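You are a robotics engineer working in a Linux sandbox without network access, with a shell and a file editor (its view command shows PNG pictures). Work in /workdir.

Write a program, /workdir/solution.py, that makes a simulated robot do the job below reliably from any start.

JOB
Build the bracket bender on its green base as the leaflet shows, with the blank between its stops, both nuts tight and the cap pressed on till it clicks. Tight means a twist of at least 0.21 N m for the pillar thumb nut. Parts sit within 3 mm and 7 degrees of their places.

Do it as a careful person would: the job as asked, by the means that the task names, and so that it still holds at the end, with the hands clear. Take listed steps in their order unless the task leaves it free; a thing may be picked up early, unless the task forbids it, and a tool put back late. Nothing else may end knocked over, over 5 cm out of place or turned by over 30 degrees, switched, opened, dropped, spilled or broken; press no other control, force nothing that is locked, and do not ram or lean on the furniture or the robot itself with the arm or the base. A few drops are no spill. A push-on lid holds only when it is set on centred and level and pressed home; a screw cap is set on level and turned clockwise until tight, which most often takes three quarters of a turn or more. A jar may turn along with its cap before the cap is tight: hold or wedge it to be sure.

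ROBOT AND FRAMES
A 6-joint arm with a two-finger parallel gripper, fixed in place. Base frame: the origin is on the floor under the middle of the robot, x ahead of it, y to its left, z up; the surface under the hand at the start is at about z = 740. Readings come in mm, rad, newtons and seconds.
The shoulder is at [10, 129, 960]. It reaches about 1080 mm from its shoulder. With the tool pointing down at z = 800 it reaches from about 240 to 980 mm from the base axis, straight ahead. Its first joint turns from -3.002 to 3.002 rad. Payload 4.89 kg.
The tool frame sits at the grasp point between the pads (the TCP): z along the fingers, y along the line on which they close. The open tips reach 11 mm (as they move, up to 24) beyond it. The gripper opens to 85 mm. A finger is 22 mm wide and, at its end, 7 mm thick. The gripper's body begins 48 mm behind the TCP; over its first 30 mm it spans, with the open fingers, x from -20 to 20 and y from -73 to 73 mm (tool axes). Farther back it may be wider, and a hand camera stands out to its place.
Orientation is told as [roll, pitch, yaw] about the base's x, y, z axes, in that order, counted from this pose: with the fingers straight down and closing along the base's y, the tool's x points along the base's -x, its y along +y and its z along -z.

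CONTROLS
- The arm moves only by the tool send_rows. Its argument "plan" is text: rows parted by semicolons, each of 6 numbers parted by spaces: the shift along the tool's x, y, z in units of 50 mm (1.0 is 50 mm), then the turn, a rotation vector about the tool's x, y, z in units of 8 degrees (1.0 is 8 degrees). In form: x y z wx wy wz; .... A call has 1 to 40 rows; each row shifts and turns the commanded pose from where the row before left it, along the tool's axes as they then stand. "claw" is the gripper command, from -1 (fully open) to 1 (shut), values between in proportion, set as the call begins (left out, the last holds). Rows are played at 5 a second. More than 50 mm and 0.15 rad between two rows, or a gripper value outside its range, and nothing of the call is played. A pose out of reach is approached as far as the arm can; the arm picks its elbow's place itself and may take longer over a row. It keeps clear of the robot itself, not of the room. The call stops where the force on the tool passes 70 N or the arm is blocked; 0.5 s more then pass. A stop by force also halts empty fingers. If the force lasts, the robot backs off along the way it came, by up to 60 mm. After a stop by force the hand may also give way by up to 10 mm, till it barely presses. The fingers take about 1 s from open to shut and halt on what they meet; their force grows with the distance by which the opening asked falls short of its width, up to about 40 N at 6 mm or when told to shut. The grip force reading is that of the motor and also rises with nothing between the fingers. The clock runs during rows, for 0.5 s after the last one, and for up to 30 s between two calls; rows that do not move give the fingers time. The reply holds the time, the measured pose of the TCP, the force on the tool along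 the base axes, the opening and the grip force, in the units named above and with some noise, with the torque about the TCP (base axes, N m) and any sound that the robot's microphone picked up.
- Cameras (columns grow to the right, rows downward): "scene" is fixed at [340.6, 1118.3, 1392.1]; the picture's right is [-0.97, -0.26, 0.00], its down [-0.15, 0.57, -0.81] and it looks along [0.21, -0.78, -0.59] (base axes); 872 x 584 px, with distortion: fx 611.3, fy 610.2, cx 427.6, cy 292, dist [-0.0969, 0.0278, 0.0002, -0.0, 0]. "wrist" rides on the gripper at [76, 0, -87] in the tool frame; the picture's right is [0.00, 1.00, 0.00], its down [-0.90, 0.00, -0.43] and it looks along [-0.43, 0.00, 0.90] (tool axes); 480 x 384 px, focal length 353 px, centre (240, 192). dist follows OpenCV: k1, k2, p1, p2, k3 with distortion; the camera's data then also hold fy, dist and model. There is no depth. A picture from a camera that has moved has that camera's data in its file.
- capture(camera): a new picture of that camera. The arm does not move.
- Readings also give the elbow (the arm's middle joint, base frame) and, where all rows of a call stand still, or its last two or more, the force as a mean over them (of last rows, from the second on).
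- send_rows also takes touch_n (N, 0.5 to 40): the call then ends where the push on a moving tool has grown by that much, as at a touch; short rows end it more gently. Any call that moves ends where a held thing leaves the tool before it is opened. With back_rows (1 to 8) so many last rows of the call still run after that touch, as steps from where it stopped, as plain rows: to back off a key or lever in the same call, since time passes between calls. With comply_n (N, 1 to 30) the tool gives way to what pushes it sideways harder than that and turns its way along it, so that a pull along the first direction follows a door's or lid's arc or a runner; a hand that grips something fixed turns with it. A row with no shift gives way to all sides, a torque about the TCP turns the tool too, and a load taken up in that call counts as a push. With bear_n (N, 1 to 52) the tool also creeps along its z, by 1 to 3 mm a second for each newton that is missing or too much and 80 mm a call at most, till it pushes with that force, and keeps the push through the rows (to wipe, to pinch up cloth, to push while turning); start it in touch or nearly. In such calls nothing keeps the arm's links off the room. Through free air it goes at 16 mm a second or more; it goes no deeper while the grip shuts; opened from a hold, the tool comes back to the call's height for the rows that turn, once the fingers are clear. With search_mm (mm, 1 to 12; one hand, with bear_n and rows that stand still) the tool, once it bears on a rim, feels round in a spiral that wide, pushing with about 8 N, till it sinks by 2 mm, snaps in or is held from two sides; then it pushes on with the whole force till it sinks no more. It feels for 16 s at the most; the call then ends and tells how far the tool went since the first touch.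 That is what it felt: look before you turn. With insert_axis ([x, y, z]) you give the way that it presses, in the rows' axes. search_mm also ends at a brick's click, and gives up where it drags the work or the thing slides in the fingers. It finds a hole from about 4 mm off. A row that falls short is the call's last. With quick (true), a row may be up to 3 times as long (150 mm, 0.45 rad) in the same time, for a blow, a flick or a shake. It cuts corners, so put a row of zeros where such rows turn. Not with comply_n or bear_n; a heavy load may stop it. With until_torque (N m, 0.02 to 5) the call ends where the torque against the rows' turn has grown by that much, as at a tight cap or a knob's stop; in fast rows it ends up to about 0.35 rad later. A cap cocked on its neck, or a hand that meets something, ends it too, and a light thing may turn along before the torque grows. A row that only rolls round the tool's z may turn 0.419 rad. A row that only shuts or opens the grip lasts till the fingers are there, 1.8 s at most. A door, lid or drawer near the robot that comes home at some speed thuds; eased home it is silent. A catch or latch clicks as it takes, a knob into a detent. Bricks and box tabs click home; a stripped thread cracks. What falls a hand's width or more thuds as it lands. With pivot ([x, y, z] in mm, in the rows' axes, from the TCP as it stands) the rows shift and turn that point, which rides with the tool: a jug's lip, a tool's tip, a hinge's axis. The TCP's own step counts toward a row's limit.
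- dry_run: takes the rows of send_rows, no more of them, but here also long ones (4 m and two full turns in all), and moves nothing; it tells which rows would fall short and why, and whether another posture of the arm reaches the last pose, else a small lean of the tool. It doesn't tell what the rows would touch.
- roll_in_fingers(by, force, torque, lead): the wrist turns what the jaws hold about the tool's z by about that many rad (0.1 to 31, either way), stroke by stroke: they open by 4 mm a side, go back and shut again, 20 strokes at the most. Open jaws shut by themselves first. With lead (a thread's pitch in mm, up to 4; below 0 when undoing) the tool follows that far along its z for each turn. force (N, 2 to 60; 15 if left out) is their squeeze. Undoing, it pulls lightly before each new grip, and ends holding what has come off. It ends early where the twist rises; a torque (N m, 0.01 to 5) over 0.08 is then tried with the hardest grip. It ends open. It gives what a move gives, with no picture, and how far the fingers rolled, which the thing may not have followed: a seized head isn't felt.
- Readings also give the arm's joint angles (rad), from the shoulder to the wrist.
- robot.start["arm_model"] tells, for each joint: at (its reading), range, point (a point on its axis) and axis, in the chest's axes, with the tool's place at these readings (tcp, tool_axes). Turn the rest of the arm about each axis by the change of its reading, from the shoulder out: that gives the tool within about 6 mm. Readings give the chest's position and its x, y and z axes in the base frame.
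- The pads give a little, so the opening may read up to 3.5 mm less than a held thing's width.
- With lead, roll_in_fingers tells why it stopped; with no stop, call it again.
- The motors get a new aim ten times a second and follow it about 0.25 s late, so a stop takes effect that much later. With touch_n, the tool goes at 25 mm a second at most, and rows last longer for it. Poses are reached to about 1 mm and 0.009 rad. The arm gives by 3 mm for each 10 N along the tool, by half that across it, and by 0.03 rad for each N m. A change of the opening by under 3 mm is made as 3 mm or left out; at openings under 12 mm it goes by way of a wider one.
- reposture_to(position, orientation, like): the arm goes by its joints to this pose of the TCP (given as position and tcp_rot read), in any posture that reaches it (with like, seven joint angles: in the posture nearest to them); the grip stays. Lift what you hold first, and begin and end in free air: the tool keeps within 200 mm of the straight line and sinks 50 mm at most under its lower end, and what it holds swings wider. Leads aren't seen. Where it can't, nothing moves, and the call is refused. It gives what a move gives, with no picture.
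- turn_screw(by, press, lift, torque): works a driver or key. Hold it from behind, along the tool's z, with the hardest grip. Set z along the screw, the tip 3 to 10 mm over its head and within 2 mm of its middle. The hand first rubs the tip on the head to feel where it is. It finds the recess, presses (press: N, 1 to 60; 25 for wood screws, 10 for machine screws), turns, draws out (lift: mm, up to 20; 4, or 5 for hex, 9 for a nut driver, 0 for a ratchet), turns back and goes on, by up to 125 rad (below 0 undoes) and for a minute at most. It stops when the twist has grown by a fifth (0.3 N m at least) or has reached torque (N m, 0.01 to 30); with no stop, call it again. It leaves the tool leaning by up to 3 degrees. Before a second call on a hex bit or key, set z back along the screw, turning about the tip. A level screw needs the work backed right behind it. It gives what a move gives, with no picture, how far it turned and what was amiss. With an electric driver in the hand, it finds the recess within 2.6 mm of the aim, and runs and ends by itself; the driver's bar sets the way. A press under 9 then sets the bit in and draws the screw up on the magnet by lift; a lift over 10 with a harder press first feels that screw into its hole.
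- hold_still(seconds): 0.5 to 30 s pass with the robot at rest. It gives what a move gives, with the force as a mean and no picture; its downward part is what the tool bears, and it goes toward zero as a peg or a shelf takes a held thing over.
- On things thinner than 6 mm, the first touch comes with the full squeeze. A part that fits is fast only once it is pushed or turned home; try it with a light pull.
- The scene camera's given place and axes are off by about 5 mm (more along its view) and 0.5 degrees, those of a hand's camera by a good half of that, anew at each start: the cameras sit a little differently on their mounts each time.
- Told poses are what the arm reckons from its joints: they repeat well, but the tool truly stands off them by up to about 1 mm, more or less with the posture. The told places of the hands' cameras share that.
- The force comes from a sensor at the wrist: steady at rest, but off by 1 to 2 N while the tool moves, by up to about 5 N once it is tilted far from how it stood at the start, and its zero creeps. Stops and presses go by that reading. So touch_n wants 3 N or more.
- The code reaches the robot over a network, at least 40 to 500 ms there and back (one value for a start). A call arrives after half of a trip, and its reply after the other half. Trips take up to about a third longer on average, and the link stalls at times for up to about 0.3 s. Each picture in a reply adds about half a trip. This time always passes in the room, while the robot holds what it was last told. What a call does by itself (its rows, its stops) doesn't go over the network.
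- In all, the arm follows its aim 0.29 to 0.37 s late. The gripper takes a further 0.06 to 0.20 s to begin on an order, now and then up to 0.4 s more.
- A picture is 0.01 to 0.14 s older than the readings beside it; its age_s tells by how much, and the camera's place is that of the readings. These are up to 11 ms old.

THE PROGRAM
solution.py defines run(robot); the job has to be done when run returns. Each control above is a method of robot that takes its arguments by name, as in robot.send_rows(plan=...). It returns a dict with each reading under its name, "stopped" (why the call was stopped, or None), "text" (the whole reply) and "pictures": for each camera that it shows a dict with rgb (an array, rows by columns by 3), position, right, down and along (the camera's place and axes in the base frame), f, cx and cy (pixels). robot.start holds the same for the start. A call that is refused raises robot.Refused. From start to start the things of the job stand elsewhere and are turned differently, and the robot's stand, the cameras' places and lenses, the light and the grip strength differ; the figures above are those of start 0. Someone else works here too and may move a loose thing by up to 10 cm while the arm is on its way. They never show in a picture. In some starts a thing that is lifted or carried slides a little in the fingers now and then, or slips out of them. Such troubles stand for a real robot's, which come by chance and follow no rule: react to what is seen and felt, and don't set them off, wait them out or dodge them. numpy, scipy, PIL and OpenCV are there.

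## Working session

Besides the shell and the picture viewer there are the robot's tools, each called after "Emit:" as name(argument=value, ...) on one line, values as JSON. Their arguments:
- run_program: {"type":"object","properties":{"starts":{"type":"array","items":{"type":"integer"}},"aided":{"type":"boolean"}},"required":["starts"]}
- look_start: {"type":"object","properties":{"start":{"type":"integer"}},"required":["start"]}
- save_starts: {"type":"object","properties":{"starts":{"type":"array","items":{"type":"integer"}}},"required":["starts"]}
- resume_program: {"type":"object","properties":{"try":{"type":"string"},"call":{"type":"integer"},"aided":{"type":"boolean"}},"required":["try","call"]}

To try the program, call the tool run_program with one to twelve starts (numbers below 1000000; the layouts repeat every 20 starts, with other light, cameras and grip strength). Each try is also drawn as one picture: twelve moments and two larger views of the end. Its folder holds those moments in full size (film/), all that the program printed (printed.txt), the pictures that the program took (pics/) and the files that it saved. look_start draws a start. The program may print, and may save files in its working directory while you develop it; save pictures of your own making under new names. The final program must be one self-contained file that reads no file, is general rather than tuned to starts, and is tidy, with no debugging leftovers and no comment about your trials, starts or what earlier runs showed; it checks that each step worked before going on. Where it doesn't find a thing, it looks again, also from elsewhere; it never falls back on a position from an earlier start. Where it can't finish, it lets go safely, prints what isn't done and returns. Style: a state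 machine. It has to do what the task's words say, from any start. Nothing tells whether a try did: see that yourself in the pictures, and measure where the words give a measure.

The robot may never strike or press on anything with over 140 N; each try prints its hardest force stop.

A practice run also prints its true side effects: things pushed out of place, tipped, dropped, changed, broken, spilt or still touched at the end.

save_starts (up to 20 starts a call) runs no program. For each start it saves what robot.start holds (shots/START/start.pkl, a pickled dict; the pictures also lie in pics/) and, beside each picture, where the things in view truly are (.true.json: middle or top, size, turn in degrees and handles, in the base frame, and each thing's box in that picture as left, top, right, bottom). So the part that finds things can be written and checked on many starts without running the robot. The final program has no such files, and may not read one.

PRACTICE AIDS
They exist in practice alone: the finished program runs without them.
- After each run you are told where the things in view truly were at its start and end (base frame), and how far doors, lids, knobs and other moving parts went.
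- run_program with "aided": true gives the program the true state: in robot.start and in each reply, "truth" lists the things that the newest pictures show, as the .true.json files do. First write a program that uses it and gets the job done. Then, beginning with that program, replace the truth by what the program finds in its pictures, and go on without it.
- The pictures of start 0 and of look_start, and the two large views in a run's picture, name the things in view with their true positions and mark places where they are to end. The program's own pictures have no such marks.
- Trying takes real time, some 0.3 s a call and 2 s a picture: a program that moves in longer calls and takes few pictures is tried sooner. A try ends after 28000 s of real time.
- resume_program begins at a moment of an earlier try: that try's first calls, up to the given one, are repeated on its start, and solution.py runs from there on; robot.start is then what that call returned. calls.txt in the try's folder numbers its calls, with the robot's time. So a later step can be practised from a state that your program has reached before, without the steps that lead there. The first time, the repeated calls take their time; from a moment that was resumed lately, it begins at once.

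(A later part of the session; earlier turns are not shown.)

```bash
cd /workdir; cat src/60_bench.py src/70_grips.py
```

```text
# ---------------------------------------------------------------- the bench

WRIST_ROOM = np.array([80, 80, 98])  # round each of the wrist's corners


@functools.cache
def hand_points(width):
    """Points on the hand in the tool frame, and the room that each of them is to be given."""
    points = np.vstack([carry(pose, FINGER.hull) for pose in finger_poses(width)] + [PALM.hull])
    back = tip_reach(width) - points[:, 2]
    cell = np.select([back < 25, back < 70], [2.5, 6.0], 11.0)[:, None]
    kept = np.unique(np.c_[np.round(points / cell), cell], axis=0, return_index=True)[1]
    return points[kept], np.clip(0.06 * (back[kept] - 15), 0, 8)


class Bench:
    """What stands on the table, as far as the cameras have shown it, and how the hand gets about in it."""

    def __init__(self, arm):
        self.arm, self.correction, self.table = arm, np.eye(4), TABLE_Z
        self.base, self.leaflet, self.boards, self.loose, self.built = None, None, [], [], []
        self.guessed = []  # the poses at which parts were accepted in doubt
        self.load = None  # the part in the hand, with its pose in the tool frame

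    def things(self, *without):
        every = [self.base, self.leaflet, *self.boards, *self.loose, *self.built]
        return [thing for thing in every if thing is not None and thing not in without]

    def homes(self, *boards):
        """The parts where the boards offer them."""
        return [kind.at(board.pose @ shift(*home)) for board in boards or self.boards for kind, *home in HOMES[board.kind]]

    def stack(self, *without):
        """The base and all that is built on it, as one thing."""
        return Thing(Stack([self.base, *(part for part in self.built if part not in without)]), self.base.pose)

    def move_base(self, pose):
        change = pose @ inverse(self.base.pose)
        for thing in [self.base, *self.built]:
            thing.pose = change @ thing.pose

    def carried(self):
        """The part in the hand, where it is now."""
        return self.load.at(self.arm.pose @ self.load.pose)

    def backward(self):
        """The level heading that leads from the robot's side of the base to the leaflet's."""
        x, y, _ = self.base.middle - self.arm.shoulder
        along = self.boards[0].middle - self.boards[1].middle
        return np.arctan2(y, x) + wrap(np.arctan2(along[0], -along[1]) - np.arctan2(y, x), np.pi)

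    def allows(self, tool):
        """Whether the arm reaches this pose with its wrist clear of the things and of the room round them."""
        if not self.arm.reaches(tool):
            return False
        points, corners = self.landmarks(), self.arm.posture(tool)[3]
        outline = cv2.convexHull(np.float32(np.vstack([self.arm.shoulder, points])[:, :2]))
        return (all(cv2.pointPolygonTest(outline, (x, y), True) > -150 for x, y, _ in corners)
                and self.clears_wrist(tool))

    def clears_wrist(self, tool):
        corners = self.arm.posture(tool)[3]
        gaps = np.linalg.norm(self.landmarks()[:, None] - corners, axis=2).min(0)
        return (corners[:, 2].min() > self.table + 130 and (gaps > WRIST_ROOM).all()
                and (self.leaflet is None or self.leaflet.distance(corners).min() > 80))

    def landmarks(self):
        """A few points on each thing."""
        return np.vstack([carry(thing.pose, thing.shape.points[::7]) for thing in self.things()])

    def room(self, tool, width, *without):
        """The least gap between the hand and the things, counted up to 10 mm."""
        points, wanted = hand_points(round(width))
        points = carry(tool, points)
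        gap = min(10.0, (points[:, 2] - self.table - wanted).min())
        for thing in self.things(*without):
            if thing.near(tool[:3, 3], 230):
                local = carry(inverse(thing.pose), points)
                close = ((local > thing.shape.low - 25) & (local < thing.shape.high + 25)).all(1)
                if close.any():
                    gap = min(gap, (thing.shape.distance(local[close]) - wanted[close]).min()
                              - (6 if thing.kind is LEAFLET else 0))
        return gap

    def stations(self, start, goal, width):
        """The two poses over a start and a goal between which the hand and its load pass over everything."""
        hanging = 30 if self.load is None else 30 + self.load.shape.size
        for height in self.table + 18 + PILLAR_TOP + 15 + hanging * (1 if self.load is None else 0.9) + np.arange(0, 260, 40):
            ends = [shift(z=max(0, height - pose[2, 3])) @ pose for pose in (start, goal)]
            if all(self.room(pose, width) > 4 and self.clears_wrist(pose) for pose in self.arm.between(*ends)):
                break
        return ends

    def travel(self, goal, width=None):
        """Takes the tool to a pose over the top of the things; the fingers take a new opening on the way."""
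        start, end = self.stations(self.arm.aim, goal, max(self.arm.width, width or 0))
        if width is not None and start[2, 3] > self.arm.aim[2, 3] + 5:
            self.arm.go(start, exact=False)
        self.arm.go(start, end, goal, width=width)

    def picture(self, camera="wrist"):
        picture = self.arm.robot.capture(camera=camera)["pictures"][camera]
        self.arm.aim = self.arm.pose
        return View(picture, self.arm.pose, self.arm.width, self.correction if camera == "wrist" else np.eye(4))

    def look(self, point, distance, yaw=None, swing=(0, 0)):
        """A picture of a point from about this far; the hand leans or turns more where it has to."""
        outward = unit(np.append((point - self.arm.shoulder)[:2], 0))
        yaws = ([] if yaw is None else [yaw]) + [np.arctan2(outward[1], outward[0])]
        for further, extra, yaw in itertools.product((0, 40, 80, 140, 220), (0, 0.25, 0.5, 0.75, -0.3), yaws):
            tool = turn(*np.cross(outward, UP) * extra) @ turn(*swing) @ turn(z=yaw) @ DOWN
            tool = shift(*point - carry(tool, EYE + (distance + further) * GAZE)) @ tool
            if self.allows(tool) and self.room(tool, 85) > 9 and self.room(shift(z=-15) @ tool, 85) > 0:
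                self.travel(tool, width=None if self.load else 85)
                break
        else: log("  no place to look from", point)  # dev
        return self.picture()

    def look_round(self, point):
        """Close pictures of a point from two sides."""
        return [self.look(point, 185, self.backward() + side) for side in (-0.9, 0.9)]

    def seek_base(self):
        """Finds the base again, with all that is built on it."""
        view = self.look(self.base.middle, 400, self.backward())
        view.screens += [self.carried()] if self.load else []
        stack = self.stack()
        turns = [stack.at(shift(*-stack.middle[:2]) @ nudged(stack.pose, np.r_[0, 0, 0, 0, 0, yaw], stack.middle))
                 for yaw in spread(-0.6, 0.6, 0.05)]
        seeds = [stack, *itertools.islice(Relief([view], stack.middle, 260, 2.0).peaks(turns), 3)]
        best = max((fit(slide(seed, [view], (5, 5, 0, 0, 0, 0.04)), [view], slack=SLIDING) for seed in seeds),
                   key=lambda guess: support(guess, [view]))
        log("  seek base", support(best, [view]), dp(stack.pose, best.pose))  # dev
        keep("seek", view, self.things())  # dev
        if support(best, [view]) < 0.42:
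            raise Trouble("the base is not in sight")
        self.move_base(best.pose)

    def seek_board(self, board, kinds):
        """Finds a board, of one of these kinds, near where it is thought to be; tells whether it did."""
        view = self.look(board.pose[:3, 3], 440)
        seeds = patches(DIE_BOARD, [view], board.middle, 260, 1)
        score, seen = best_board(seeds[0], view, kinds) if seeds else (0, None)
        log("  board", ps(seen) if seen else None, score)  # dev
        if score > 0.5:
            board.shape, board.pose, board.kind = seen.shape, seen.pose, seen.kind
        return score > 0.5

    def may_rest(self, part, *without):
        """Whether a part could be there: on something, and neither in nor under anything."""
        near = [thing for thing in self.things(*without) if thing.near(part.middle, part.shape.size + 20)]
        under = part.hull - 3 * UP
        over = np.append(part.middle[:2], part.hull[:, 2].max()) + np.outer(np.arange(20), UP)
        _, along, before = carry(inverse(self.leaflet.pose), part.middle)
        return (self.arm.clears_body(part.middle) and (before > 0 or abs(along) > LEAFLET.shape.high[1] + 15)
                and part.sunk_in(near) < 0.12
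                and all(thing.distance(over).min() > 0 for thing in near if thing in self.loose)
                and (under[:, 2].min() < self.table or any(thing.distance(under).min() < 1 for thing in near)))

    def floors(self, centre, radius):
        """The heights of the level faces round a place on which a part may have come to rest."""
        tops = [self.table, self.table + BOARD_TOP] + [self.base.pose[2, 3]] * int(self.base.near(centre, radius))
        tops += [thing.pose[2, 3] + thing.kind.height for thing in self.things()
                 if thing.kind in (DIE, BLANK, PLATE) and thing.near(centre, radius)]
        return [top for k, top in enumerate(tops) if all(abs(top - other) > 2.5 for other in tops[:k])]

    def rivals(self, part):
        """The other ways in which a part might rest where it is seen."""
        kind, middle = part.kind, part.middle
        for slant, floor in itertools.product(kind.rests, self.floors(middle, 40)):
            if 0.1 < slant < 3 or not kind.period:
                rolls = np.arange(6 if kind.period else 1) * np.pi / 6
                for thing, yaw in itertools.product(laid(kind, slant, floor, rolls), (0, np.pi)[:1 + (0.1 < slant < 3)]):
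                    rival = thing.at(shift(*middle[:2]) @ turn(z=heading(part.pose, 2) + yaw) @ thing.pose)
                    if abs(rival.middle[2] - middle[2]) < 7 and self.may_rest(rival, part):
                        yield rival

    def accept(self, guesses, missing, views, least):
        """Takes the best of some (part, verdict) pairs for the missing kinds as loose parts."""
        for part, score in sorted(guesses, key=lambda guess: -guess[1]):
            wanted = least - (0.12 if part.shape.size > LARGE else 0)
            if (score > wanted and part.kind in missing and self.may_rest(part)
                    and verdict(part, views, self.things(), True) > wanted):
                if score < 0.7:
                    part = polish(part, [view for view in views if view.covers(part.middle, 0)], self.things())
                log("  found", ps(part), score)  # dev
                self.loose.append(part)
                missing.remove(part.kind)
                for view in views:
                    view.explain([part], self.things())

    def search(self, missing, expected, views, centre, radius, least):
        """Looks in these pictures for parts of the missing kinds, first where they are expected, then all round.

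        Parts with a verdict over the least become loose parts. Returns the doubtful guesses, the best first.
        """
        views = [view for view in views if view.covers(centre, radius)]
        for view in views:
            view.explain(self.things(), self.things())
        guesses = [settle(part, views, self.things(), True) for part in expected if part.kind in missing]
        self.accept(guesses, missing, views, least)
        floors = self.floors(centre, min(radius, 100))[:None if self.built or radius < 100 else 3]
        for step, rolls in ((1.0, 2), (1.7, 6)):
            relief = Relief(views, centre, radius, step)
            for kind, floor in itertools.product(dict.fromkeys(missing), floors):
                for slant in kind.rests if step == 1 or kind.shape.size > 15 else ():
                    peaks = relief.peaks(resting(kind, slant, floor, step, rolls))
                    likely = (part for part in peaks if self.may_rest(part) and has_colour(part, views))
                    guesses += [settle(part, views, self.things(), True) for part in itertools.islice(likely, 3)]
            self.accept(guesses, missing, views, least)
        log("  doubtful", [(round(float(s), 2), ps(g)) for g, s in sorted(guesses, key=lambda p: -p[1]) if g.kind in missing and self.may_rest(g)][:4]) if missing else 0  # dev
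        return [(part, score) for part, score in sorted(guesses, key=lambda guess: -guess[1])
                if score > 0.25 and verdict(part, views, self.things(), True) > 0.25]

    def scan(self, centre, needed, twist=0.0):
        """Takes pictures round a place to find the needed parts; returns the guesses that a closer look left in doubt."""
        yaw = self.backward() + twist
        frame = shift(*centre[:2], self.table + 10) @ turn(z=yaw)
        views = [self.look(carry(frame, [x, y, 0]), 290, yaw)
                 for x, y in ((-130, -75), (-40, -75), (50, -75), (50, 75), (-40, 75), (-130, 75))]
        expected = []
        for board in self.boards:
            if apart(board.pose, frame) < 150:
                level = board.at(shift(*board.pose[:2, 3], self.table) @ turn(z=heading(board.pose)))
                board.pose = fit(slide(level, views, (8, 8, 0, 0, 0, 0.03), self.loose), views, self.loose).pose
                log("  board", ps(board), support(board, views, self.loose))  # dev
                if support(board, views, self.loose) < 0.25 and self.seek_board(board, [board.kind]):
                    board.pose = fit(slide(board, views, (5, 5, 0, 0, 0, 0.02), self.loose), views, self.loose).pose
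                expected += self.homes(board)
        for part in list(self.loose):
            if apart(part.pose, frame) < 150 and settle(part, views, self.things(part))[1] < 0.3:
                log("  gone", ps(part))  # dev
                self.loose.remove(part)
        [keep("scan", v, self.things()) for v in views]  # dev
        missing = list((collections.Counter(needed) - collections.Counter(p.kind for p in self.loose)).elements())
        visited, doubtful = [], []
        for part, _ in self.search(missing, expected, views, frame[:3, 3], 240, 0.56):
            if (part.kind in missing and len(visited) < 2 + 2 * len(missing) and self.may_rest(part)
                    and all(apart(part.pose, pose) > 20 for pose in visited)):
                visited.append(part.pose)
                close = self.look_round(part.middle)
                log(" close look at", ps(part))  # dev
                [keep("close", v, self.things() + [part]) for v in close]  # dev
                doubtful += self.search(missing, [part], close, part.middle, 60, 0.5)
        return doubtful

    def venture(self, guesses):
        """Takes the best of some doubtful guesses as a loose part; one that was tried before counts less."""
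        rated = [(part, score - 0.05 * sum(apart(part.pose, pose) < 35 for pose in self.guessed))
                 for part, score in guesses if self.may_rest(part)]
        for part, score in sorted(rated, key=lambda guess: -guess[1])[:1]:
            if score > 0.3:
                log("  venture", ps(part), score)  # dev
                self.loose.append(part)
                self.guessed.append(part.pose)

# ---------------------------------------------------------------- grips

Step = collections.namedtuple("Step", "kind on x z entry")
"""A part's place: along the thing that locates it, and over the base's top; entry: the height at which it is guided."""

STEPS = [Step(kind, on, side * x, z, entry) for kind, on, x, z, entry in (
    (DOWEL, BASE, DOWEL_X, -12, 0), (DIE, BASE, 0, 0, 18), (STOP, DIE, STOP_X, 12, 24), (BLANK, DIE, 0, 24, 39),
    (SEAT, BASE, PILLAR_X, 0, 90), (SPRING, BASE, PILLAR_X, 4.9, 90), (PLATE, BASE, 0, 49.5, 90),
    (BUSH, BASE, PILLAR_X, 49.5, 90), (PUNCH, PLATE, 0, 28.5, 61.5), (WASHER, BASE, PILLAR_X, 70, 90),
    (NUT, BASE, PILLAR_X, 73.6, 90), (CAP, PUNCH, 0, 70.8, 82.5)) for side in (BOTH if x else [0])]

Grip = collections.namedtuple("Grip", "tool width opening room")
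GAP = 0.8  # the least room for a finger
MOST_LEAN = 1.1  # of the hand
TILTS = np.radians([0, 15, 25, 35, 45, 55])  # of the hand against a part's axis, to stand the part up
SWINGS = np.radians([0, -15, 15, -30, 30, 45])  # of the hand against the vertical, to lay a part down
EITHER_WAY_UP = (DOWEL, SEAT, SPRING, WASHER)


def spins(kind):
    return np.arange(0, 2 * np.pi - 0.01, kind.period or np.pi / 12)


def between_pads(frame, tool, width):
    """The heights on a part's axis that lie between the pads."""
    heights = np.arange(-40, 90, 0.25)
    x, _, z = carry(inverse(tool) @ frame, np.outer(heights, UP)).T
    return heights[(abs(x) < 11) & (z < tip_reach(width)) & (z > tip_reach(width) - 37)]


def holds(kind, frame, tool, width):
    """Whether enough of a part lies between the pads."""
    if abs(frame[:3, 2] @ tool[:3, 1]) > 0.9:
        return carry(inverse(tool) @ frame, [0, 0, 0])[2] < tip_reach(width) - 1
    low, high = max(kind.band[0], 0), kind.band[1]
    heights = between_pads(frame, tool, width)
    return 0.25 * ((heights >= low) & (heights <= high)).sum() >= min(4.5, 0.45 * (high - low))


def side_grips(part, tilt):
    """Tool poses that hold a part by its sides, at this angle to its axis; each with its frame, width and load's pose."""
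    kind, floor = part.kind, part.hull[:, 2].min()
    ends = [np.eye(4)] + ([shift(z=kind.height) @ turn(y=np.pi)] if kind in EITHER_WAY_UP else [])
    for pose in (part.pose @ end for end in ends):
        lying = abs(pose[2, 2]) < 0.7
        if kind.period:
            sides = [(k * np.pi / 2, kind.widths[k % 2]) for k in range(4) if k % 2 < len(kind.widths)]
        else:
            sides = [(np.arctan2(pose[2, 1], pose[2, 0]) + spin, kind.widths[0]) for spin in spins(kind)]
        for (spin, width), offset in itertools.product(sides, kind.offsets):
            frame = pose @ turn(z=spin) @ shift(x=offset)
            tool = (frame @ shift(z=np.mean(kind.band)) @ turn(y=tilt) @ DOWN
                    @ shift(z=min(8, width / 2) - tip_reach(width)))
            if lean(tool @ DOWN) > MOST_LEAN or abs(tool[2, 1]) > 0.65:
                continue
            if lying:
                corners = carry(tool, [[x, y * (width / 2 + 10), tip_reach(width)] for x in (-11, 11) for y in BOTH])
                tool = shift(z=max(0, floor + GAP - corners[:, 2].min())) @ tool
            heights = between_pads(frame, tool, width)
            for deeper in () if len(heights) == 0 else range(-6, 16, 3) if lying else [0]:
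                start = (min if abs(tilt) > 2.2 else max)(kind.band[0], kind.band[1] - np.ptp(heights)) - deeper
                yield shift(*frame[:3, 2] * (start - heights[0])) @ tool, frame, width, pose if kind.period else frame


def end_grips(part):
    """Tool poses that hold a lying round part by its ends; each with its frame, width and load's pose."""
    kind, floor = part.kind, part.hull[:, 2].min()
    frame = part.pose @ turn(z=np.arctan2(part.pose[2, 1], part.pose[2, 0]))
    for side, aside, swing in itertools.product(BOTH, (0, -4, 4, -8, 8), (0, -0.2, 0.2, -0.4, 0.4)):
        tips = hand_down(*part.middle, heading(frame, 2) + side * np.pi / 2) @ turn(y=swing) @ shift(x=aside)
        height = max(floor + GAP + 11 * abs(np.sin(swing)), part.middle[2] - 8)
        yield shift(z=height - tips[2, 3]) @ tips @ shift(z=-tip_reach(kind.height)), frame, kind.height, frame


def skewed(part, yaw):
    """A lying part as the closing fingers may turn it, about its middle or one of its ends."""
    for share, side in itertools.product((0.5, 0.15, 0.85), BOTH):
        pivot = carry(part.pose, [0, 0, share * part.kind.height])
        yield part.at(nudged(part.pose, np.r_[0, 0, 0, 0, 0, side * yaw], pivot))


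class Planner:
    """Chooses how to take a part and how to put it down."""

    def __init__(self, bench):
        self.bench, self.arm = bench, bench.arm

    def merit(self, tool, room):
        return min(room, 4) - 0.4 * abs(self.arm.posture(tool)[2]) - 8 * abs(tool[2, 1])

    def grips(self, part, candidates):
        """Those of the candidate grips for which there is room, the best first; each with its load."""
        found = []
        for tool, frame, width, pose in candidates:
            if not holds(part.kind, frame, tool, width) or not self.bench.allows(tool):
                continue
            for opening in np.minimum(width + np.array([14, 9, 5]), 85):
                lifted = tool
                for _ in range(3):
                    room = min(self.bench.room(lifted, w, part) for w in (width, opening))
                    if room >= GAP - 0.05:
                        break
                    lifted = shift(z=GAP - room) @ lifted
                above = [lifted @ shift(z=-back) for back in (12, 30, 60)]
                margin = GAP if lean(tool @ DOWN) < 0.25 else 2.2
                if (room >= GAP - 0.05 and holds(part.kind, frame, lifted, width) and self.bench.allows(above[-1])
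                        and part.distance(carry(lifted, hand_points(round(opening))[0])).min() > 1.2
                        and all(self.bench.room(pose, opening, part) > margin for pose in [shift(z=2) @ lifted, *above])):
                    room = self.bench.room(above[0], opening, part) + min(room, 2)
                    overhang = np.linalg.norm((carry(lifted, [0, 0, tip_reach(width) - 4]) - part.middle)[:2])
                    merit = (self.merit(lifted, room) + 0.2 * (opening - width) - 0.5 * (lifted - tool)[2, 3]
                             - 0.15 * overhang)
                    found.append((merit, Grip(lifted, width, opening, room), part.at(inverse(lifted) @ pose)))
                    break
        return [pair[1:] for pair in sorted(found, key=lambda entry: -entry[0])]

    def landing(self, load, width, goals, spare=0.0):
        """The best tool pose that puts a load on one of the goals, and how far above that the hand has to stop."""
        found = []
        for goal in goals:
            tool = goal @ inverse(load.pose)
            if lean(tool @ DOWN) > MOST_LEAN or not self.bench.allows(tool) or not self.bench.allows(shift(z=110) @ tool):
                continue
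            short = 0.0
            while short <= spare:
                room = min(self.bench.room(shift(z=short) @ tool, w) for w in (width, width + 7))
                if room >= 0.45:
                    above = min(self.bench.room(shift(z=short + up) @ tool, width + 7) for up in (10, 25, 50, 100))
                    if above >= 0.45:
                        found.append((self.merit(tool, room + above) - short, tool, short))
                    break
                short += max(0.5, 0.5 - room)
        return max(found, key=lambda entry: entry[0])[1:] if found else None

    def places(self, step):
        """The poses in which a step's part is in its place."""
        base = self.bench.base.pose
        guide = next((thing.pose for thing in self.bench.built if thing.kind is step.on), base)
        x, y, _ = carry(inverse(base) @ guide, [step.x, 0, 0])
        place = base @ shift(x, y, step.z) @ turn(z=wrap(heading(guide) - heading(base), np.pi))
        return [place @ turn(z=spin) for spin in spins(step.kind)]

    def fitting(self, load, width, step):
        """The landing that puts a load in its place."""
        return self.landing(load, width, self.places(step), self.spare(step))

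    def spare(self, step):
        """How far over its place a part may be let go."""
        return min(step.entry - step.z - 5, 34)

    def parking(self, load, width, slant, spare=0.0):
        """The landing that puts a load on free table at this lean; the thin blank goes on its rails."""
        bench, kind = self.bench, load.kind
        if kind is BLANK:
            rails = [home.pose @ turn(z=spin) for home in bench.homes() if home.kind is kind for spin in spins(kind)]
            return self.landing(load, width, rails, spare)
        rests = []
        for rest in laid(kind, slant, bench.table, np.arange(4) * np.pi / 2):
            tool = rest.pose @ inverse(load.pose)
            lowest = carry(tool, hand_points(round(width))[0])[:, 2].min()
            if lean(tool @ DOWN) <= MOST_LEAN and lowest + spare > bench.table + 0.4:
                rests.append(rest.pose)
        for spot in self.free_spots(kind) if rests else ():
            outward = np.arctan2(*(spot - self.arm.shoulder)[1::-1])
            yaws = [-2, -1.57, -1.15, 1.15, 1.57, 2] if np.sin(slant) > 0.5 else np.arange(12) * np.pi / 6
            goals = [shift(*spot[:2]) @ turn(z=outward + yaw) @ rest for yaw in yaws for rest in rests]
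            landing = self.landing(load, width, goals, spare)
            if landing:
                return landing

    def free_spots(self, kind):
        """Places before the base with room for a part, the freest first."""
        bench, size = self.bench, kind.shape.size
        frame = shift(*bench.base.middle[:2], bench.table + 5) @ turn(z=bench.backward())
        spots = carry(frame, [[-x, y, 0] for x in (200, 240) for y in (0, -60, 60, -120, 120)])
        free = np.min([thing.distance(spots) for thing in bench.things()], 0).clip(0, 70 + size)
        return [spots[k] for k in np.argsort(-free, kind="stable")[:5] if free[k] > size + 8]

    def options(self, part):
        """The ways to deal with a part, the best first: a lean at which to park it, or None, and the grips for that."""
        yield None, side_grips(part, 0)
        slant = min(lean(part.pose), np.pi - lean(part.pose) if part.kind in EITHER_WAY_UP else np.pi)
        for tilt in sorted(TILTS, key=lambda tilt: abs(tilt - slant / 2)):
            yield 0.0, itertools.chain(*(side_grips(part, side * tilt) for side in (BOTH if tilt else [0])))
        for rest in (rest for rest in part.kind.rests if 1 < rest < 2):
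            for tilt in rest + SWINGS:
                yield rest, itertools.chain(*(side_grips(part, side * tilt) for side in BOTH))
            if not part.kind.period and abs(slant - np.pi / 2) < 0.1:
                yield rest, end_grips(part)
                yield rest, itertools.chain(*map(end_grips, skewed(part, 0.3)))
                for yaw in (0.3, 0.6):
                    yield rest, itertools.chain(*(side_grips(askew, side * rest)
                                                  for askew in skewed(part, yaw) for side in BOTH))
        if slant > 3:
            yield np.pi, side_grips(part, np.pi)

    def plan(self, part, step):
        """A grip and its load, and the lean at which the part is to be parked first, or None if it needn't be."""
        for slant, candidates in self.options(part):
            for grip, load in self.grips(part, candidates)[:12]:
                if slant is None:
                    landing = self.fitting(load, grip.width, step)
                else:
                    landing = self.parking(load, grip.width, slant, 0.5 if slant else 0)
                if landing and (lean(grip.tool @ DOWN) + lean(landing[0] @ DOWN) < 0.2 or self.arm.can(grip.tool, landing[0])):
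                    log("  plan", ps(part), "slant", slant, "open", grip.opening, "room", grip.room, "lean", np.degrees(lean(grip.tool @ DOWN)), np.degrees(lean(landing[0] @ DOWN)), "short", landing[1], "load", load.pose[:3, 3])  # dev
                    return grip, load, slant
```

```bash
cd /workdir; cat src/20_kit.py src/40_find.py
```

```text
# ---------------------------------------------------------------- drawings

TABLE_Z = 740.0
BOARD_TOP = 8.8
PILLAR_X, DOWEL_X, STOP_X = 90.0, 40.0, 61.4
SHOULDER, PILLAR_TOP = 70.0, 90.0
BOTH = (-1, 1)
LARGE = 30.0  # the size from which a part has edges enough to be told at a glance


class Kind:
    """A kind of thing: its drawing, its colour, and how it rests and is held.

    band: the heights between which the pads hold it; widths: its width along its y and x;
    period: the turn after which it looks the same; rests: the leans at which it can lie.
    """

    def __init__(self, name, colour, shape, band=None, widths=(), period=0.0, rests=(0,), offsets=(0,)):
        self.name, self.colour, self.shape = name, colour, shape
        self.band, self.widths, self.period, self.rests = band, widths, period, np.radians(rests)
        self.offsets, self.height = offsets, shape.high[2]

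    def at(self, pose):
        return Thing(self.shape, pose, self)


def ring(outer, bore, height):
    return Shape([Round(outer, 0, height)], [Round(bore, 0, height)])


def pillar(x):
    return turned([(6.9, 0), (6.9, SHOULDER - 1.6), (5.8, SHOULDER), (4, SHOULDER),
                   (4, PILLAR_TOP - 1.2), (3, PILLAR_TOP)], x)


def board(*fixtures):
    return [slab(250, 230, 0, BOARD_TOP), block(-125, 125, 107, 115, BOARD_TOP, 24), *fixtures]


def peg(x, y, radius, height):
    return Round(radius, BOARD_TOP, BOARD_TOP + height, x=x, y=y)


BASE = Kind("base", "green",
            Shape([slab(229.6, 91.8, -18, 0), *pillar(-PILLAR_X), *pillar(PILLAR_X)],
                  [Round(4.1, -12, 0, x=s * DOWEL_X) for s in BOTH]), period=np.pi)
DIE_BOARD = Kind("die board", "wood", Shape(
    board(block(-2, 54, -88, -66, BOARD_TOP, 23), block(66, 116, -88, -66, BOARD_TOP, 21.3),
          block(14, 22, -22, 18, BOARD_TOP, 20.8), block(74, 82, -22, 18, BOARD_TOP, 20.8),
          peg(-98, -62.5, 10.5, 8), peg(-46, -62.5, 10.5, 8), peg(-85, 7, 5.5, 11), peg(-85, 65, 5.5, 11)),
    [Round(r, BOARD_TOP, 23, x=x, y=-77) for r, x in ((4.4, 9), (4.4, 43), (3.5, 76), (3.5, 106))]),
    period=2 * np.pi)
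PUNCH_BOARD = Kind("punch board", "wood", Shape(
    board(block(-60, -51, 41, 102, BOARD_TOP, 16.8), block(51, 60, 41, 102, BOARD_TOP, 16.8),
          peg(-14, -75, 6, 11), peg(-14, -3, 6, 11), peg(42, -75, 9, 8), peg(42, -3, 9, 8))), period=2 * np.pi)
LETTERING = Shape([block(-42, 42, 33, 42, 0, 0.1), block(-42, 42, -42, -33, 0, 0.1)])  # on one side of the base
LEAFLET = Kind("leaflet", "steel", Shape([slab(297, 418, 0, 2)]), period=np.pi, rests=[-62])

DOWEL = Kind("dowel", "steel", Shape(turned([(2.9, 0), (4, 1.4), (4, 28.6), (2.9, 30)])),
             (17, 30), [8], rests=[0, 90])
DIE = Kind("die", "steel",
           Shape([slab(136, 56, 0, 24)],
                 [slab(32.4, 56, 8.8, 24, (42.8, 56))] + [Round(4.3, 0, 24, x=s * DOWEL_X) for s in BOTH]
                 + [Round(3.1, 11, 24, x=s * STOP_X) for s in BOTH]),
           (9, 24), [56], np.pi, offsets=(-28, 28))
STOP = Kind("stop", "brass", Shape(turned([(1.8, 0), (3, 1.5), (3, 12), (3.9, 12), (3.9, 25.2), (2.8, 27)])),
            (15, 27), [7.8], rests=[0, 90, 180])
BLANK = Kind("blank", "steel",
             Shape([Prism([(57, -23.6), (57, 23.6), (16, 27), (-16, 27),
                           (-57, 23.6), (-57, -23.6), (-16, -27), (16, -27)], 0, 1.5)],
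                   [block(s * 15 - 0.3, s * 15 + 0.3, -27, 27, 1.2, 1.5) for s in BOTH]),
             (-5, 1.5), [54], np.pi)
SEAT = Kind("spring seat", "dark", ring(15.9, 7.6, 4.8), (-4.5, 4.8), [32])
SPRING = Kind("spring", "red",
              Shape(turned([(13.3, 0), (14.4, 1.2), (14.4, 43.4), (13.3, 44.6)]), [Round(7.4, 0, 44.6)]),
              (28, 44.6), [28.8], rests=[0, 90])
PLATE = Kind("plate", "brass",
             Shape([slab(219.8, 54, 0, 11.8)], [slab(29.6, 36.6, 0, 11.8)]
                   + [Round(11.3, 0, 11.8, x=s * PILLAR_X) for s in BOTH]),
             (-1, 11.8), [54], np.pi)
BUSH = Kind("bush", "brass",
            Shape(turned([(9.3, 0), (10.8, 2.2), (10.8, 12), (15, 12), (15, 19.5)]), [Round(7.2, 0, 19.5)]),
            (13, 19.5), [30], rests=[0, 66, 180])
PUNCH = Kind("punch", "dark",
             Shape([slab(24, 31, 0, 2.5, (28.8, 35.6)), slab(28.8, 35.6, 2.5, 33), slab(43.8, 35.6, 33, 42.2),
                    *turned([(6.8, 42.2), (6.8, 52.6), (5.6, 54)])]),
             (34.2, 42.2), [35.6, 43.8], np.pi, rests=[0, 82])
WASHER = Kind("washer", "steel", ring(13.9, 4.3, 3.6), (-4, 3.6), [28])
NUT = Kind("nut", "dark", Shape([Round(10.5, 0, 4.5), Round(13.8, 4.5, 17.5)], [Round(4.1, 0, 17.5)]),
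           (6, 17.5), [28], rests=[0, 90, 180])
CAP = Kind("cap", "dark", Shape(turned([(14.8, 0), (14.8, 17), (9, 20.5)]), [Round(7, 0, 12)]),
           (4, 17), [29.6], rests=[0, 90, 180])

# Where each board offers its parts: the foot's place in the board's frame.
HOMES = {
    DIE_BOARD: [(DIE, 48, 66, BOARD_TOP), (BLANK, 48, -2, 20.8), (SEAT, -98, -62.5, 16.8), (SEAT, -46, -62.5, 16.8),
                (SPRING, -85, 7, BOARD_TOP), (SPRING, -85, 65, BOARD_TOP), (STOP, 76, -77, 9.4), (STOP, 106, -77, 9.4),
                (DOWEL, 9, -77, 9.2), (DOWEL, 43, -77, 9.2)],
    PUNCH_BOARD: [(PLATE, 0, 71.5, 16.8), (WASHER, 42, -75, 16.8), (WASHER, 42, -3, 16.8),
                  (PUNCH, -85, -3, BOARD_TOP), (BUSH, -14, -75, BOARD_TOP), (BUSH, -14, -3, BOARD_TOP),
                  (NUT, 98, -75, BOARD_TOP), (NUT, 98, -3, BOARD_TOP), (CAP, -85, -75, BOARD_TOP)],
}

# The hand, in the tool frame; a finger's frame is at its tip, on the pad's face.
FINGER = Shape([block(-11, 11, 0, 7, -37, 0), block(-8, 8, 7, 13.5, -37, -7),
                block(-14, 14, 0, 16, -60, -35), block(-14, 14, 16, 40, -75, -41)])
PALM = Shape([slab(40, 128, -100, -48), Round(39, -200, -92), block(-55, -30, -22, 22, -127, -86),
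              block(35, 100, -14, 14, -135, -86)])
OPEN_PADS = Shape([block(10.7, 11, 44.15, 49.4, -26.4, 7.6), block(10.7, 11, -49.4, -44.15, -26.4, 7.6)])
EYE, GAZE = np.array([76, 0, -87]), np.array([-0.36, 0, 0.933])


def tip_reach(width):
    """How far the finger tips stand beyond the TCP at this opening."""
    return np.interp(width, [0, 9, 17, 30, 42.5, 64, 85.3], [24.4, 24.7, 24.7, 23.9, 22.9, 18.4, 11.1])


def finger_poses(width):
    return [turn(z=side) @ shift(0, width / 2, tip_reach(width)) for side in (0, np.pi)]


# ---------------------------------------------------------------- finding things

RESTING = (20, 20, 0.7, 0.004, 0.004, 0.5)
LEANING = (9, 9, 9, 0.3, 0.3, 0.3)
SLIDING = (5, 5, 0.05, 0.0003, 0.0003, 0.2)


def slide(thing, views, spans, others=(), axes=np.eye(3)):
    """The thing at the best of a grid of shifts along and turns about the axes, each within its span."""
    frame = np.kron(np.eye(2), axes)
    steps = np.array(list(itertools.product(*(np.linspace(-s, s, 17 if s else 1) for s in spans)))) @ frame.T
    total = np.zeros(len(steps))
    for view in views:
        points, halves = view.edges_of(thing, others)
        points, normals = points[::1 + len(points) // 200], across(halves)[::1 + len(points) // 200]
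        if len(points) > 3:
            moves = np.float32(view.levers(points, normals, thing.middle) @ steps.T)
            reach = min(abs(moves).max(), 60) + 1
            offsets, slope = view.slopes(points, normals, reach)
            merit = cv2.dilate(slope / (slope + 0.15), np.ones((1, 1 + 2 * int(reach / 8))))
            merit -= merit.mean(1, keepdims=True)
            columns = np.clip(np.rint((moves - offsets[0]) * 2).astype(int), 0, len(offsets) - 1)
            total += np.take_along_axis(merit, columns, 1).sum(0)
    return thing.at(nudged(thing.pose, steps[total.argmax()], thing.middle)) if total.any() else thing


def fit(thing, views, others=(), slack=RESTING, reaches=(4, 2.5, 1.5, 1.2), axes=np.eye(3)):
    """The thing, shifted and turned till its edges lie on those in the pictures.

    slack: how freely it may shift along and turn about the axes.
    """
    frame = np.kron(np.eye(2), axes)
    stiffness, moved = frame @ np.diag(np.array(slack) ** -2.0) @ frame.T, np.zeros(6)
    for reach in reaches:
        normal, pull = stiffness.copy(), -stiffness @ moved
        for view in views:
            points, halves = view.edges_of(thing, others)
            if len(points) > 3:
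                miss, strength = view.find_edges(points, across(halves), reach)
                weight = strength ** 2 / (strength ** 2 + 0.08 ** 2) / (1 + (miss / (0.25 + reach / 4)) ** 2)
                levers = view.levers(points, across(halves), thing.middle)
                normal += levers.T @ (levers * weight[:, None])
                pull += levers.T @ (miss * weight)
        step = np.linalg.solve(normal, pull)
        thing, moved = thing.at(nudged(thing.pose, step, thing.middle)), moved + step
    return thing


def support(thing, views, others=(), fresh=False):
    """The share of a thing's visible edges that the pictures confirm; if fresh, with edges of nothing else."""
    hits, count = 0.0, 0.0
    for view in views:
        points, halves = view.edges_of(thing, others)
        if len(points):
            miss, strength = view.find_edges(points, across(halves), 1.6)
            counts = view.sample(view.mask, view.project(points))[:, 0] / 255 if fresh else np.ones(len(points))
            hits += counts @ (strength ** 2 / (strength ** 2 + 0.06 ** 2) * np.exp(-(miss / 1.1) ** 2))
            count += 0.75 * counts.sum() + 0.25 * len(view.edges_of(thing)[0] if fresh else points)
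    return hits / max(count, thing.shape.enough)


def has_colour(thing, views, others=()):
    """Whether the pictures show the thing's own colour on it, or on its top, which mirrors nothing but the light."""
    skin = carry(thing.pose, thing.shape.skin)
    for points in (skin, skin[thing.distance(skin + UP) > 0.7]):
        points, samples = points[::1 + len(points) // 100], []
        for view in views:
            seen = points[view.shows(points, [thing, *others])]
            if len(seen):
                red, green, blue = np.log(view.sample(view.rgb, view.project(seen))[:, 0].T + 8.0)
                samples.extend(np.c_[red - green, blue - green, green - view.brightness])
        if samples and thing.kind.colour in colour_names(*np.median(samples, 0)):
            return True
    return False


def colour_names(red, blue, shade):
    """What a colour may be called, from the logarithms of its red and blue over its green and of its brightness."""
    if red > 0.45:
        return ["red"]
    if red > -0.03 and -blue - 1.5 * abs(red) > 0.16:
        return ["brass"]
    if red < -0.2 or red - blue > 0.6:
        return []
    return ["steel", "dark"] if red - blue < 0.3 and shade < -0.18 else ["steel"]


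def verdict(part, views, others, fresh=False):
    """How well the pictures bear a part out, from 0 to 1."""
    return support(part, views, others, fresh) if has_colour(part, views, others) else 0.0


def trued(part):
    """The part, set exactly upright or level if it nearly is."""
    slant = lean(part.pose)
    error = round(slant / (np.pi / 2)) * np.pi / 2 - slant
    axis = unit(np.cross(UP, part.pose[:3, 2]))
    return part.at(nudged(part.pose, np.r_[0, 0, 0, axis * error], part.middle)) if abs(error) < 0.03 else part


def settle(part, views, others, fresh=False):
    """A part fitted to the pictures, level or else leaning on something, and the verdict on it."""
    views = [view for view in views if view.covers(part.middle, part.shape.size)]
    part = fit(part, views, others, reaches=(3, 2, 1.5, 1.2))
    score = verdict(part, views, others, fresh)
    span = min(7, 0.25 * part.shape.size)
    for slack in (RESTING, LEANING)[:len(views)]:
        if 0.15 < score < 0.6:
            if slack is RESTING:
                other = fit(slide(part, views, (span, span, 0, 0, 0, 0.15), others), views, others)
            else:
                other = fit(part, views, others, slack, np.geomspace(1.4 * span, 1.2, 8))
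            if verdict(other, views, others, fresh) > score + (0.04 if slack is RESTING else 0.08):
                part, score = other, verdict(other, views, others, fresh)
    return trued(part), score


def polish(part, views, others):
    """The part, or a clearly better fit of it from starts that lean a little to each side."""
    slant = min(0.25, 4.5 / part.shape.size)
    starts = [part.at(nudged(part.pose, slant * np.array([0, 0, 0, x, y, 0]), part.middle))
              for x, y in ((0, 0), (1, 0), (-1, 0), (0, 1), (0, -1))]
    tried = [fit(start, views, others, (3, 3, 3, 0.2, 0.2, 0.2), (4, 3, 2, 1.5, 1.2)) for start in starts]
    best = max(tried, key=lambda guess: support(guess, views, others))
    log("  polish", ps(part), support(part, views, others), "->", ps(best), support(best, views, others))  # dev
    return trued(best) if support(best, views, others) > support(part, views, others) + 0.06 else part


class Relief:
    """The unexplained edges of some pictures, laid on level planes round a place."""

    def __init__(self, views, centre, radius, step):
        self.views, self.step = views, step
        self.corner, self.count = np.array(centre[:2]) - radius, int(2 * radius / step)
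        self.layers = {}

    def layer(self, level):
        """The mean edge direction at a level, as the cosine and the sine of twice its angle."""
        if level not in self.layers:
            total, weight = np.zeros((2, self.count, self.count), np.float32), 0.4
            for view in self.views:
                square = self.corner, self.step, self.count, level * 3 * self.step
                fresh = view.laid_flat(view.mask, *square) / np.float32(255)
                if fresh.any():
                    flat = cv2.log(np.float32(view.laid_flat(view.rgb, *square, cv2.BORDER_REPLICATE)) + 30)
                    dx, dy = cv2.Sobel(flat, -1, 1, 0, scale=0.25), cv2.Sobel(flat, -1, 0, 1, scale=0.25)
                    cos, sin = (cv2.transform(v, np.ones((1, 3))) for v in (dy * dy - dx * dx, -2 * dx * dy))
                    total += np.array([cos, sin]) * (fresh / (cv2.magnitude(cos, sin) + 0.1 ** 2))
                    weight = weight + fresh
            self.layers[level] = [cv2.GaussianBlur(part / weight, (0, 0), 0.7) for part in total]
        return self.layers[level]

    def scores(self, thing):
        """How well the thing, which stands at the origin, would match at each place."""
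        points, halves = thing.shape.edges(carry(inverse(thing.pose), [0.0, 0.0, 1e5]))
        points, halves = carry(thing.pose, points), halves @ thing.pose[:3, :3].T
        length = np.cumsum(np.linalg.norm(halves[:, :2], axis=1))
        level = np.searchsorted(length, spread(0, length[-1], max(length[-1] / 70, self.step)))
        total = np.zeros((self.count, self.count), np.float32)
        for (x, y, z), (tx, ty, _) in zip(points[level] / self.step, halves[level]):
            x, y, angle = round(x), round(y), 2 * np.arctan2(ty, tx)
            source = np.s_[max(y, 0):self.count + min(y, 0), max(x, 0):self.count + min(x, 0)]
            target = total[max(-y, 0):self.count + min(-y, 0), max(-x, 0):self.count + min(-x, 0)]
            for part, share in zip(self.layer(round(z / 3)), (np.cos(angle), np.sin(angle))):
                cv2.scaleAdd(part[source], share / len(level), target, target)
        return total

    def peaks(self, things):
        """The places that suit one of these things, which stand at the origin; the best first."""
        best, which = np.zeros((self.count, self.count), np.float32), np.zeros((self.count, self.count), int)
        for number, thing in enumerate(things):
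            scores = self.scores(thing)
            which[scores > best] = number
            best = np.maximum(best, scores)
        rows, columns = np.nonzero((best > 0.1) & (best == cv2.dilate(best, np.ones((7, 7)))))
        for index in np.argsort(-best[rows, columns])[:25]:
            thing = things[which[rows[index], columns[index]]]
            yield thing.at(shift(*self.corner + self.step * np.array([columns[index], rows[index]])) @ thing.pose)


def laid(kind, slant, floor, rolls):
    """The thing over the origin, resting on a floor at this lean, after each of these turns about its axis."""
    for roll in rolls:
        thing = kind.at(turn(y=slant) @ turn(z=roll))
        x, y, _ = thing.middle
        yield thing.at(shift(-x, -y, floor - thing.hull[:, 2].min()) @ thing.pose)


def resting(kind, slant, floor, step, rolls):
    """The thing over the origin in each way that it can rest at this lean on this floor."""
    flat = abs(np.sin(slant)) < 0.1
    yaws = spread(0, kind.period if flat else 2 * np.pi, min(0.27, 3.2 * step / kind.shape.size))
    rolls = np.arange(rolls) * np.pi / rolls if kind.period and not flat else [0.0]
    return [thing.at(turn(z=yaw) @ thing.pose) for thing in laid(kind, slant, floor, rolls) for yaw in yaws]


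def patches(kind, views, centre, radius, count):
    """The places where a patch of the base's green or of a board's wood colour has that thing's outline."""
    step, z = 5.0, TABLE_Z - kind.shape.low[2]
    corner, size = np.array(centre[:2]) - radius, int(2 * radius / step)
    coloured = np.zeros((size, size), np.float32)
    for view in views:
        logs = np.log(np.float32(view.rgb) + 8)
        logs -= logs[..., 1:2]
        red, _, blue = cv2.split(logs - np.median(logs[::4, ::4], (0, 1)))
        tone = np.minimum(-red / 0.1, -blue / 0.04) if kind is BASE else np.minimum((red - blue) / 0.15, 20 * red + 2)
        coloured = np.maximum(coloured, view.laid_flat(np.clip(tone - 1, 0, 1), corner, step, size, z))
    coloured = cv2.morphologyEx(coloured, cv2.MORPH_CLOSE, cv2.getStructuringElement(cv2.MORPH_ELLIPSE, (15, 15)))
    x, y = np.meshgrid(*[step * np.arange(-40, 41)] * 2)
    yaws, scores = spread(0, np.pi, 0.06), []
    for yaw in yaws:
        far = kind.shape.solids[0].distance(carry(turn(z=-yaw), np.stack([x, y, 0 * x], -1)))
        inside, rim = far <= 0, (far > 0) & (far < 25)
        scores.append(cv2.filter2D(coloured, -1, np.float32(inside / inside.sum() - rim / rim.sum()),
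                                   borderType=cv2.BORDER_CONSTANT))
    best, found = np.max(scores, 0), []
    while len(found) < count and best.max() > 0.3:
        row, column = np.unravel_index(best.argmax(), best.shape)
        yaw = yaws[np.argmax([score[row, column] for score in scores])]
        found.append(kind.at(shift(*(corner + step * np.array([column, row])), z) @ turn(z=yaw)))
        cv2.circle(best, (int(column), int(row)), int(230 / step), 0, -1)
    return found


def calibrate(views, base):
    """The error in the camera's told pose and the base's true pose, from views of the base; or None."""
    seen = []
    for view in views:
        guess = fit(slide(base, [view], (10, 10, 0, 0, 0, 0.03)), [view], slack=(20, 20, 20, 0.05, 0.05, 0.1))
        if support(guess, [view]) > 0.45:
            points = view.edges_of(guess)[0][::3]
            seen.append((view, carry(inverse(guess.pose), points), view.project(points)))
    if len(seen) < len(views) - 2:
        return None

    def unpack(x):
        return shift(*x[:3]) @ turn(*x[3:6]), nudged(base.pose, x[6:], base.pose[:3, 3])

    def misses(x):
        correction, pose = unpack(x)
        found = [x / [3, 3, 3, 0.008, 0.008, 0.008, 20, 20, 3, 0.002, 0.002, 0.1]]
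        for view, points, pixels in seen:
            view.pose = view.told @ correction
            found.append(0.3 * (view.project(carry(pose, points)) - pixels).ravel())
        return np.concatenate(found)

    result = least_squares(misses, np.zeros(12), loss="soft_l1", x_scale="jac")
    log("cal rms", np.sqrt(np.mean(result.fun[12:] ** 2)) / 0.3, result.x[:3], np.degrees(result.x[3:6]), len(seen))  # dev
    correction, pose = unpack(result.x)
    for view in views:
        view.pose = view.told @ correction
    return correction, base.at(pose)


def pads_offset(views):
    """Where the open fingers stand in the told tool frame, from pictures of them before various things; or None."""
    view = copy.copy(views[0])
    view.rgb, view.screens = np.uint8(np.mean([each.rgb for each in views], 0)), []
    axes = view.tool[:3, :3]
    pads = slide(Thing(OPEN_PADS, view.tool), [view], (4, 4, 4, 0, 0, 0), axes=axes)
    pads = fit(pads, [view], slack=(5, 5, 5, 1e-4, 1e-4, 0.005), reaches=(3, 2, 1.5, 1.2), axes=axes)
    log("  pads", dp(view.tool, pads.pose), support(pads, [view]))  # dev
    return inverse(view.tool) @ pads.pose if support(pads, [view]) > 0.45 else None


def best_board(seed, view, kinds):
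    """The board that a patch of wood most likely is, judged by its own edges and by those of its largest part."""
    tried = []
    for kind, quarter in itertools.product(kinds, range(4)):
        guess = kind.at(seed.pose @ turn(z=quarter * np.pi / 2))
        guess = fit(slide(guess, [view], (20, 20, 0, 0, 0, 0.08)), [view], reaches=(3, 2, 1.5))
        part = HOMES[kind][0][0].at(guess.pose @ shift(*HOMES[kind][0][1:]))
        tried.append((support(guess, [view], [part]) + 0.7 * support(part, [view], [guess]), guess))
    return max(tried, key=lambda pair: pair[0])
```

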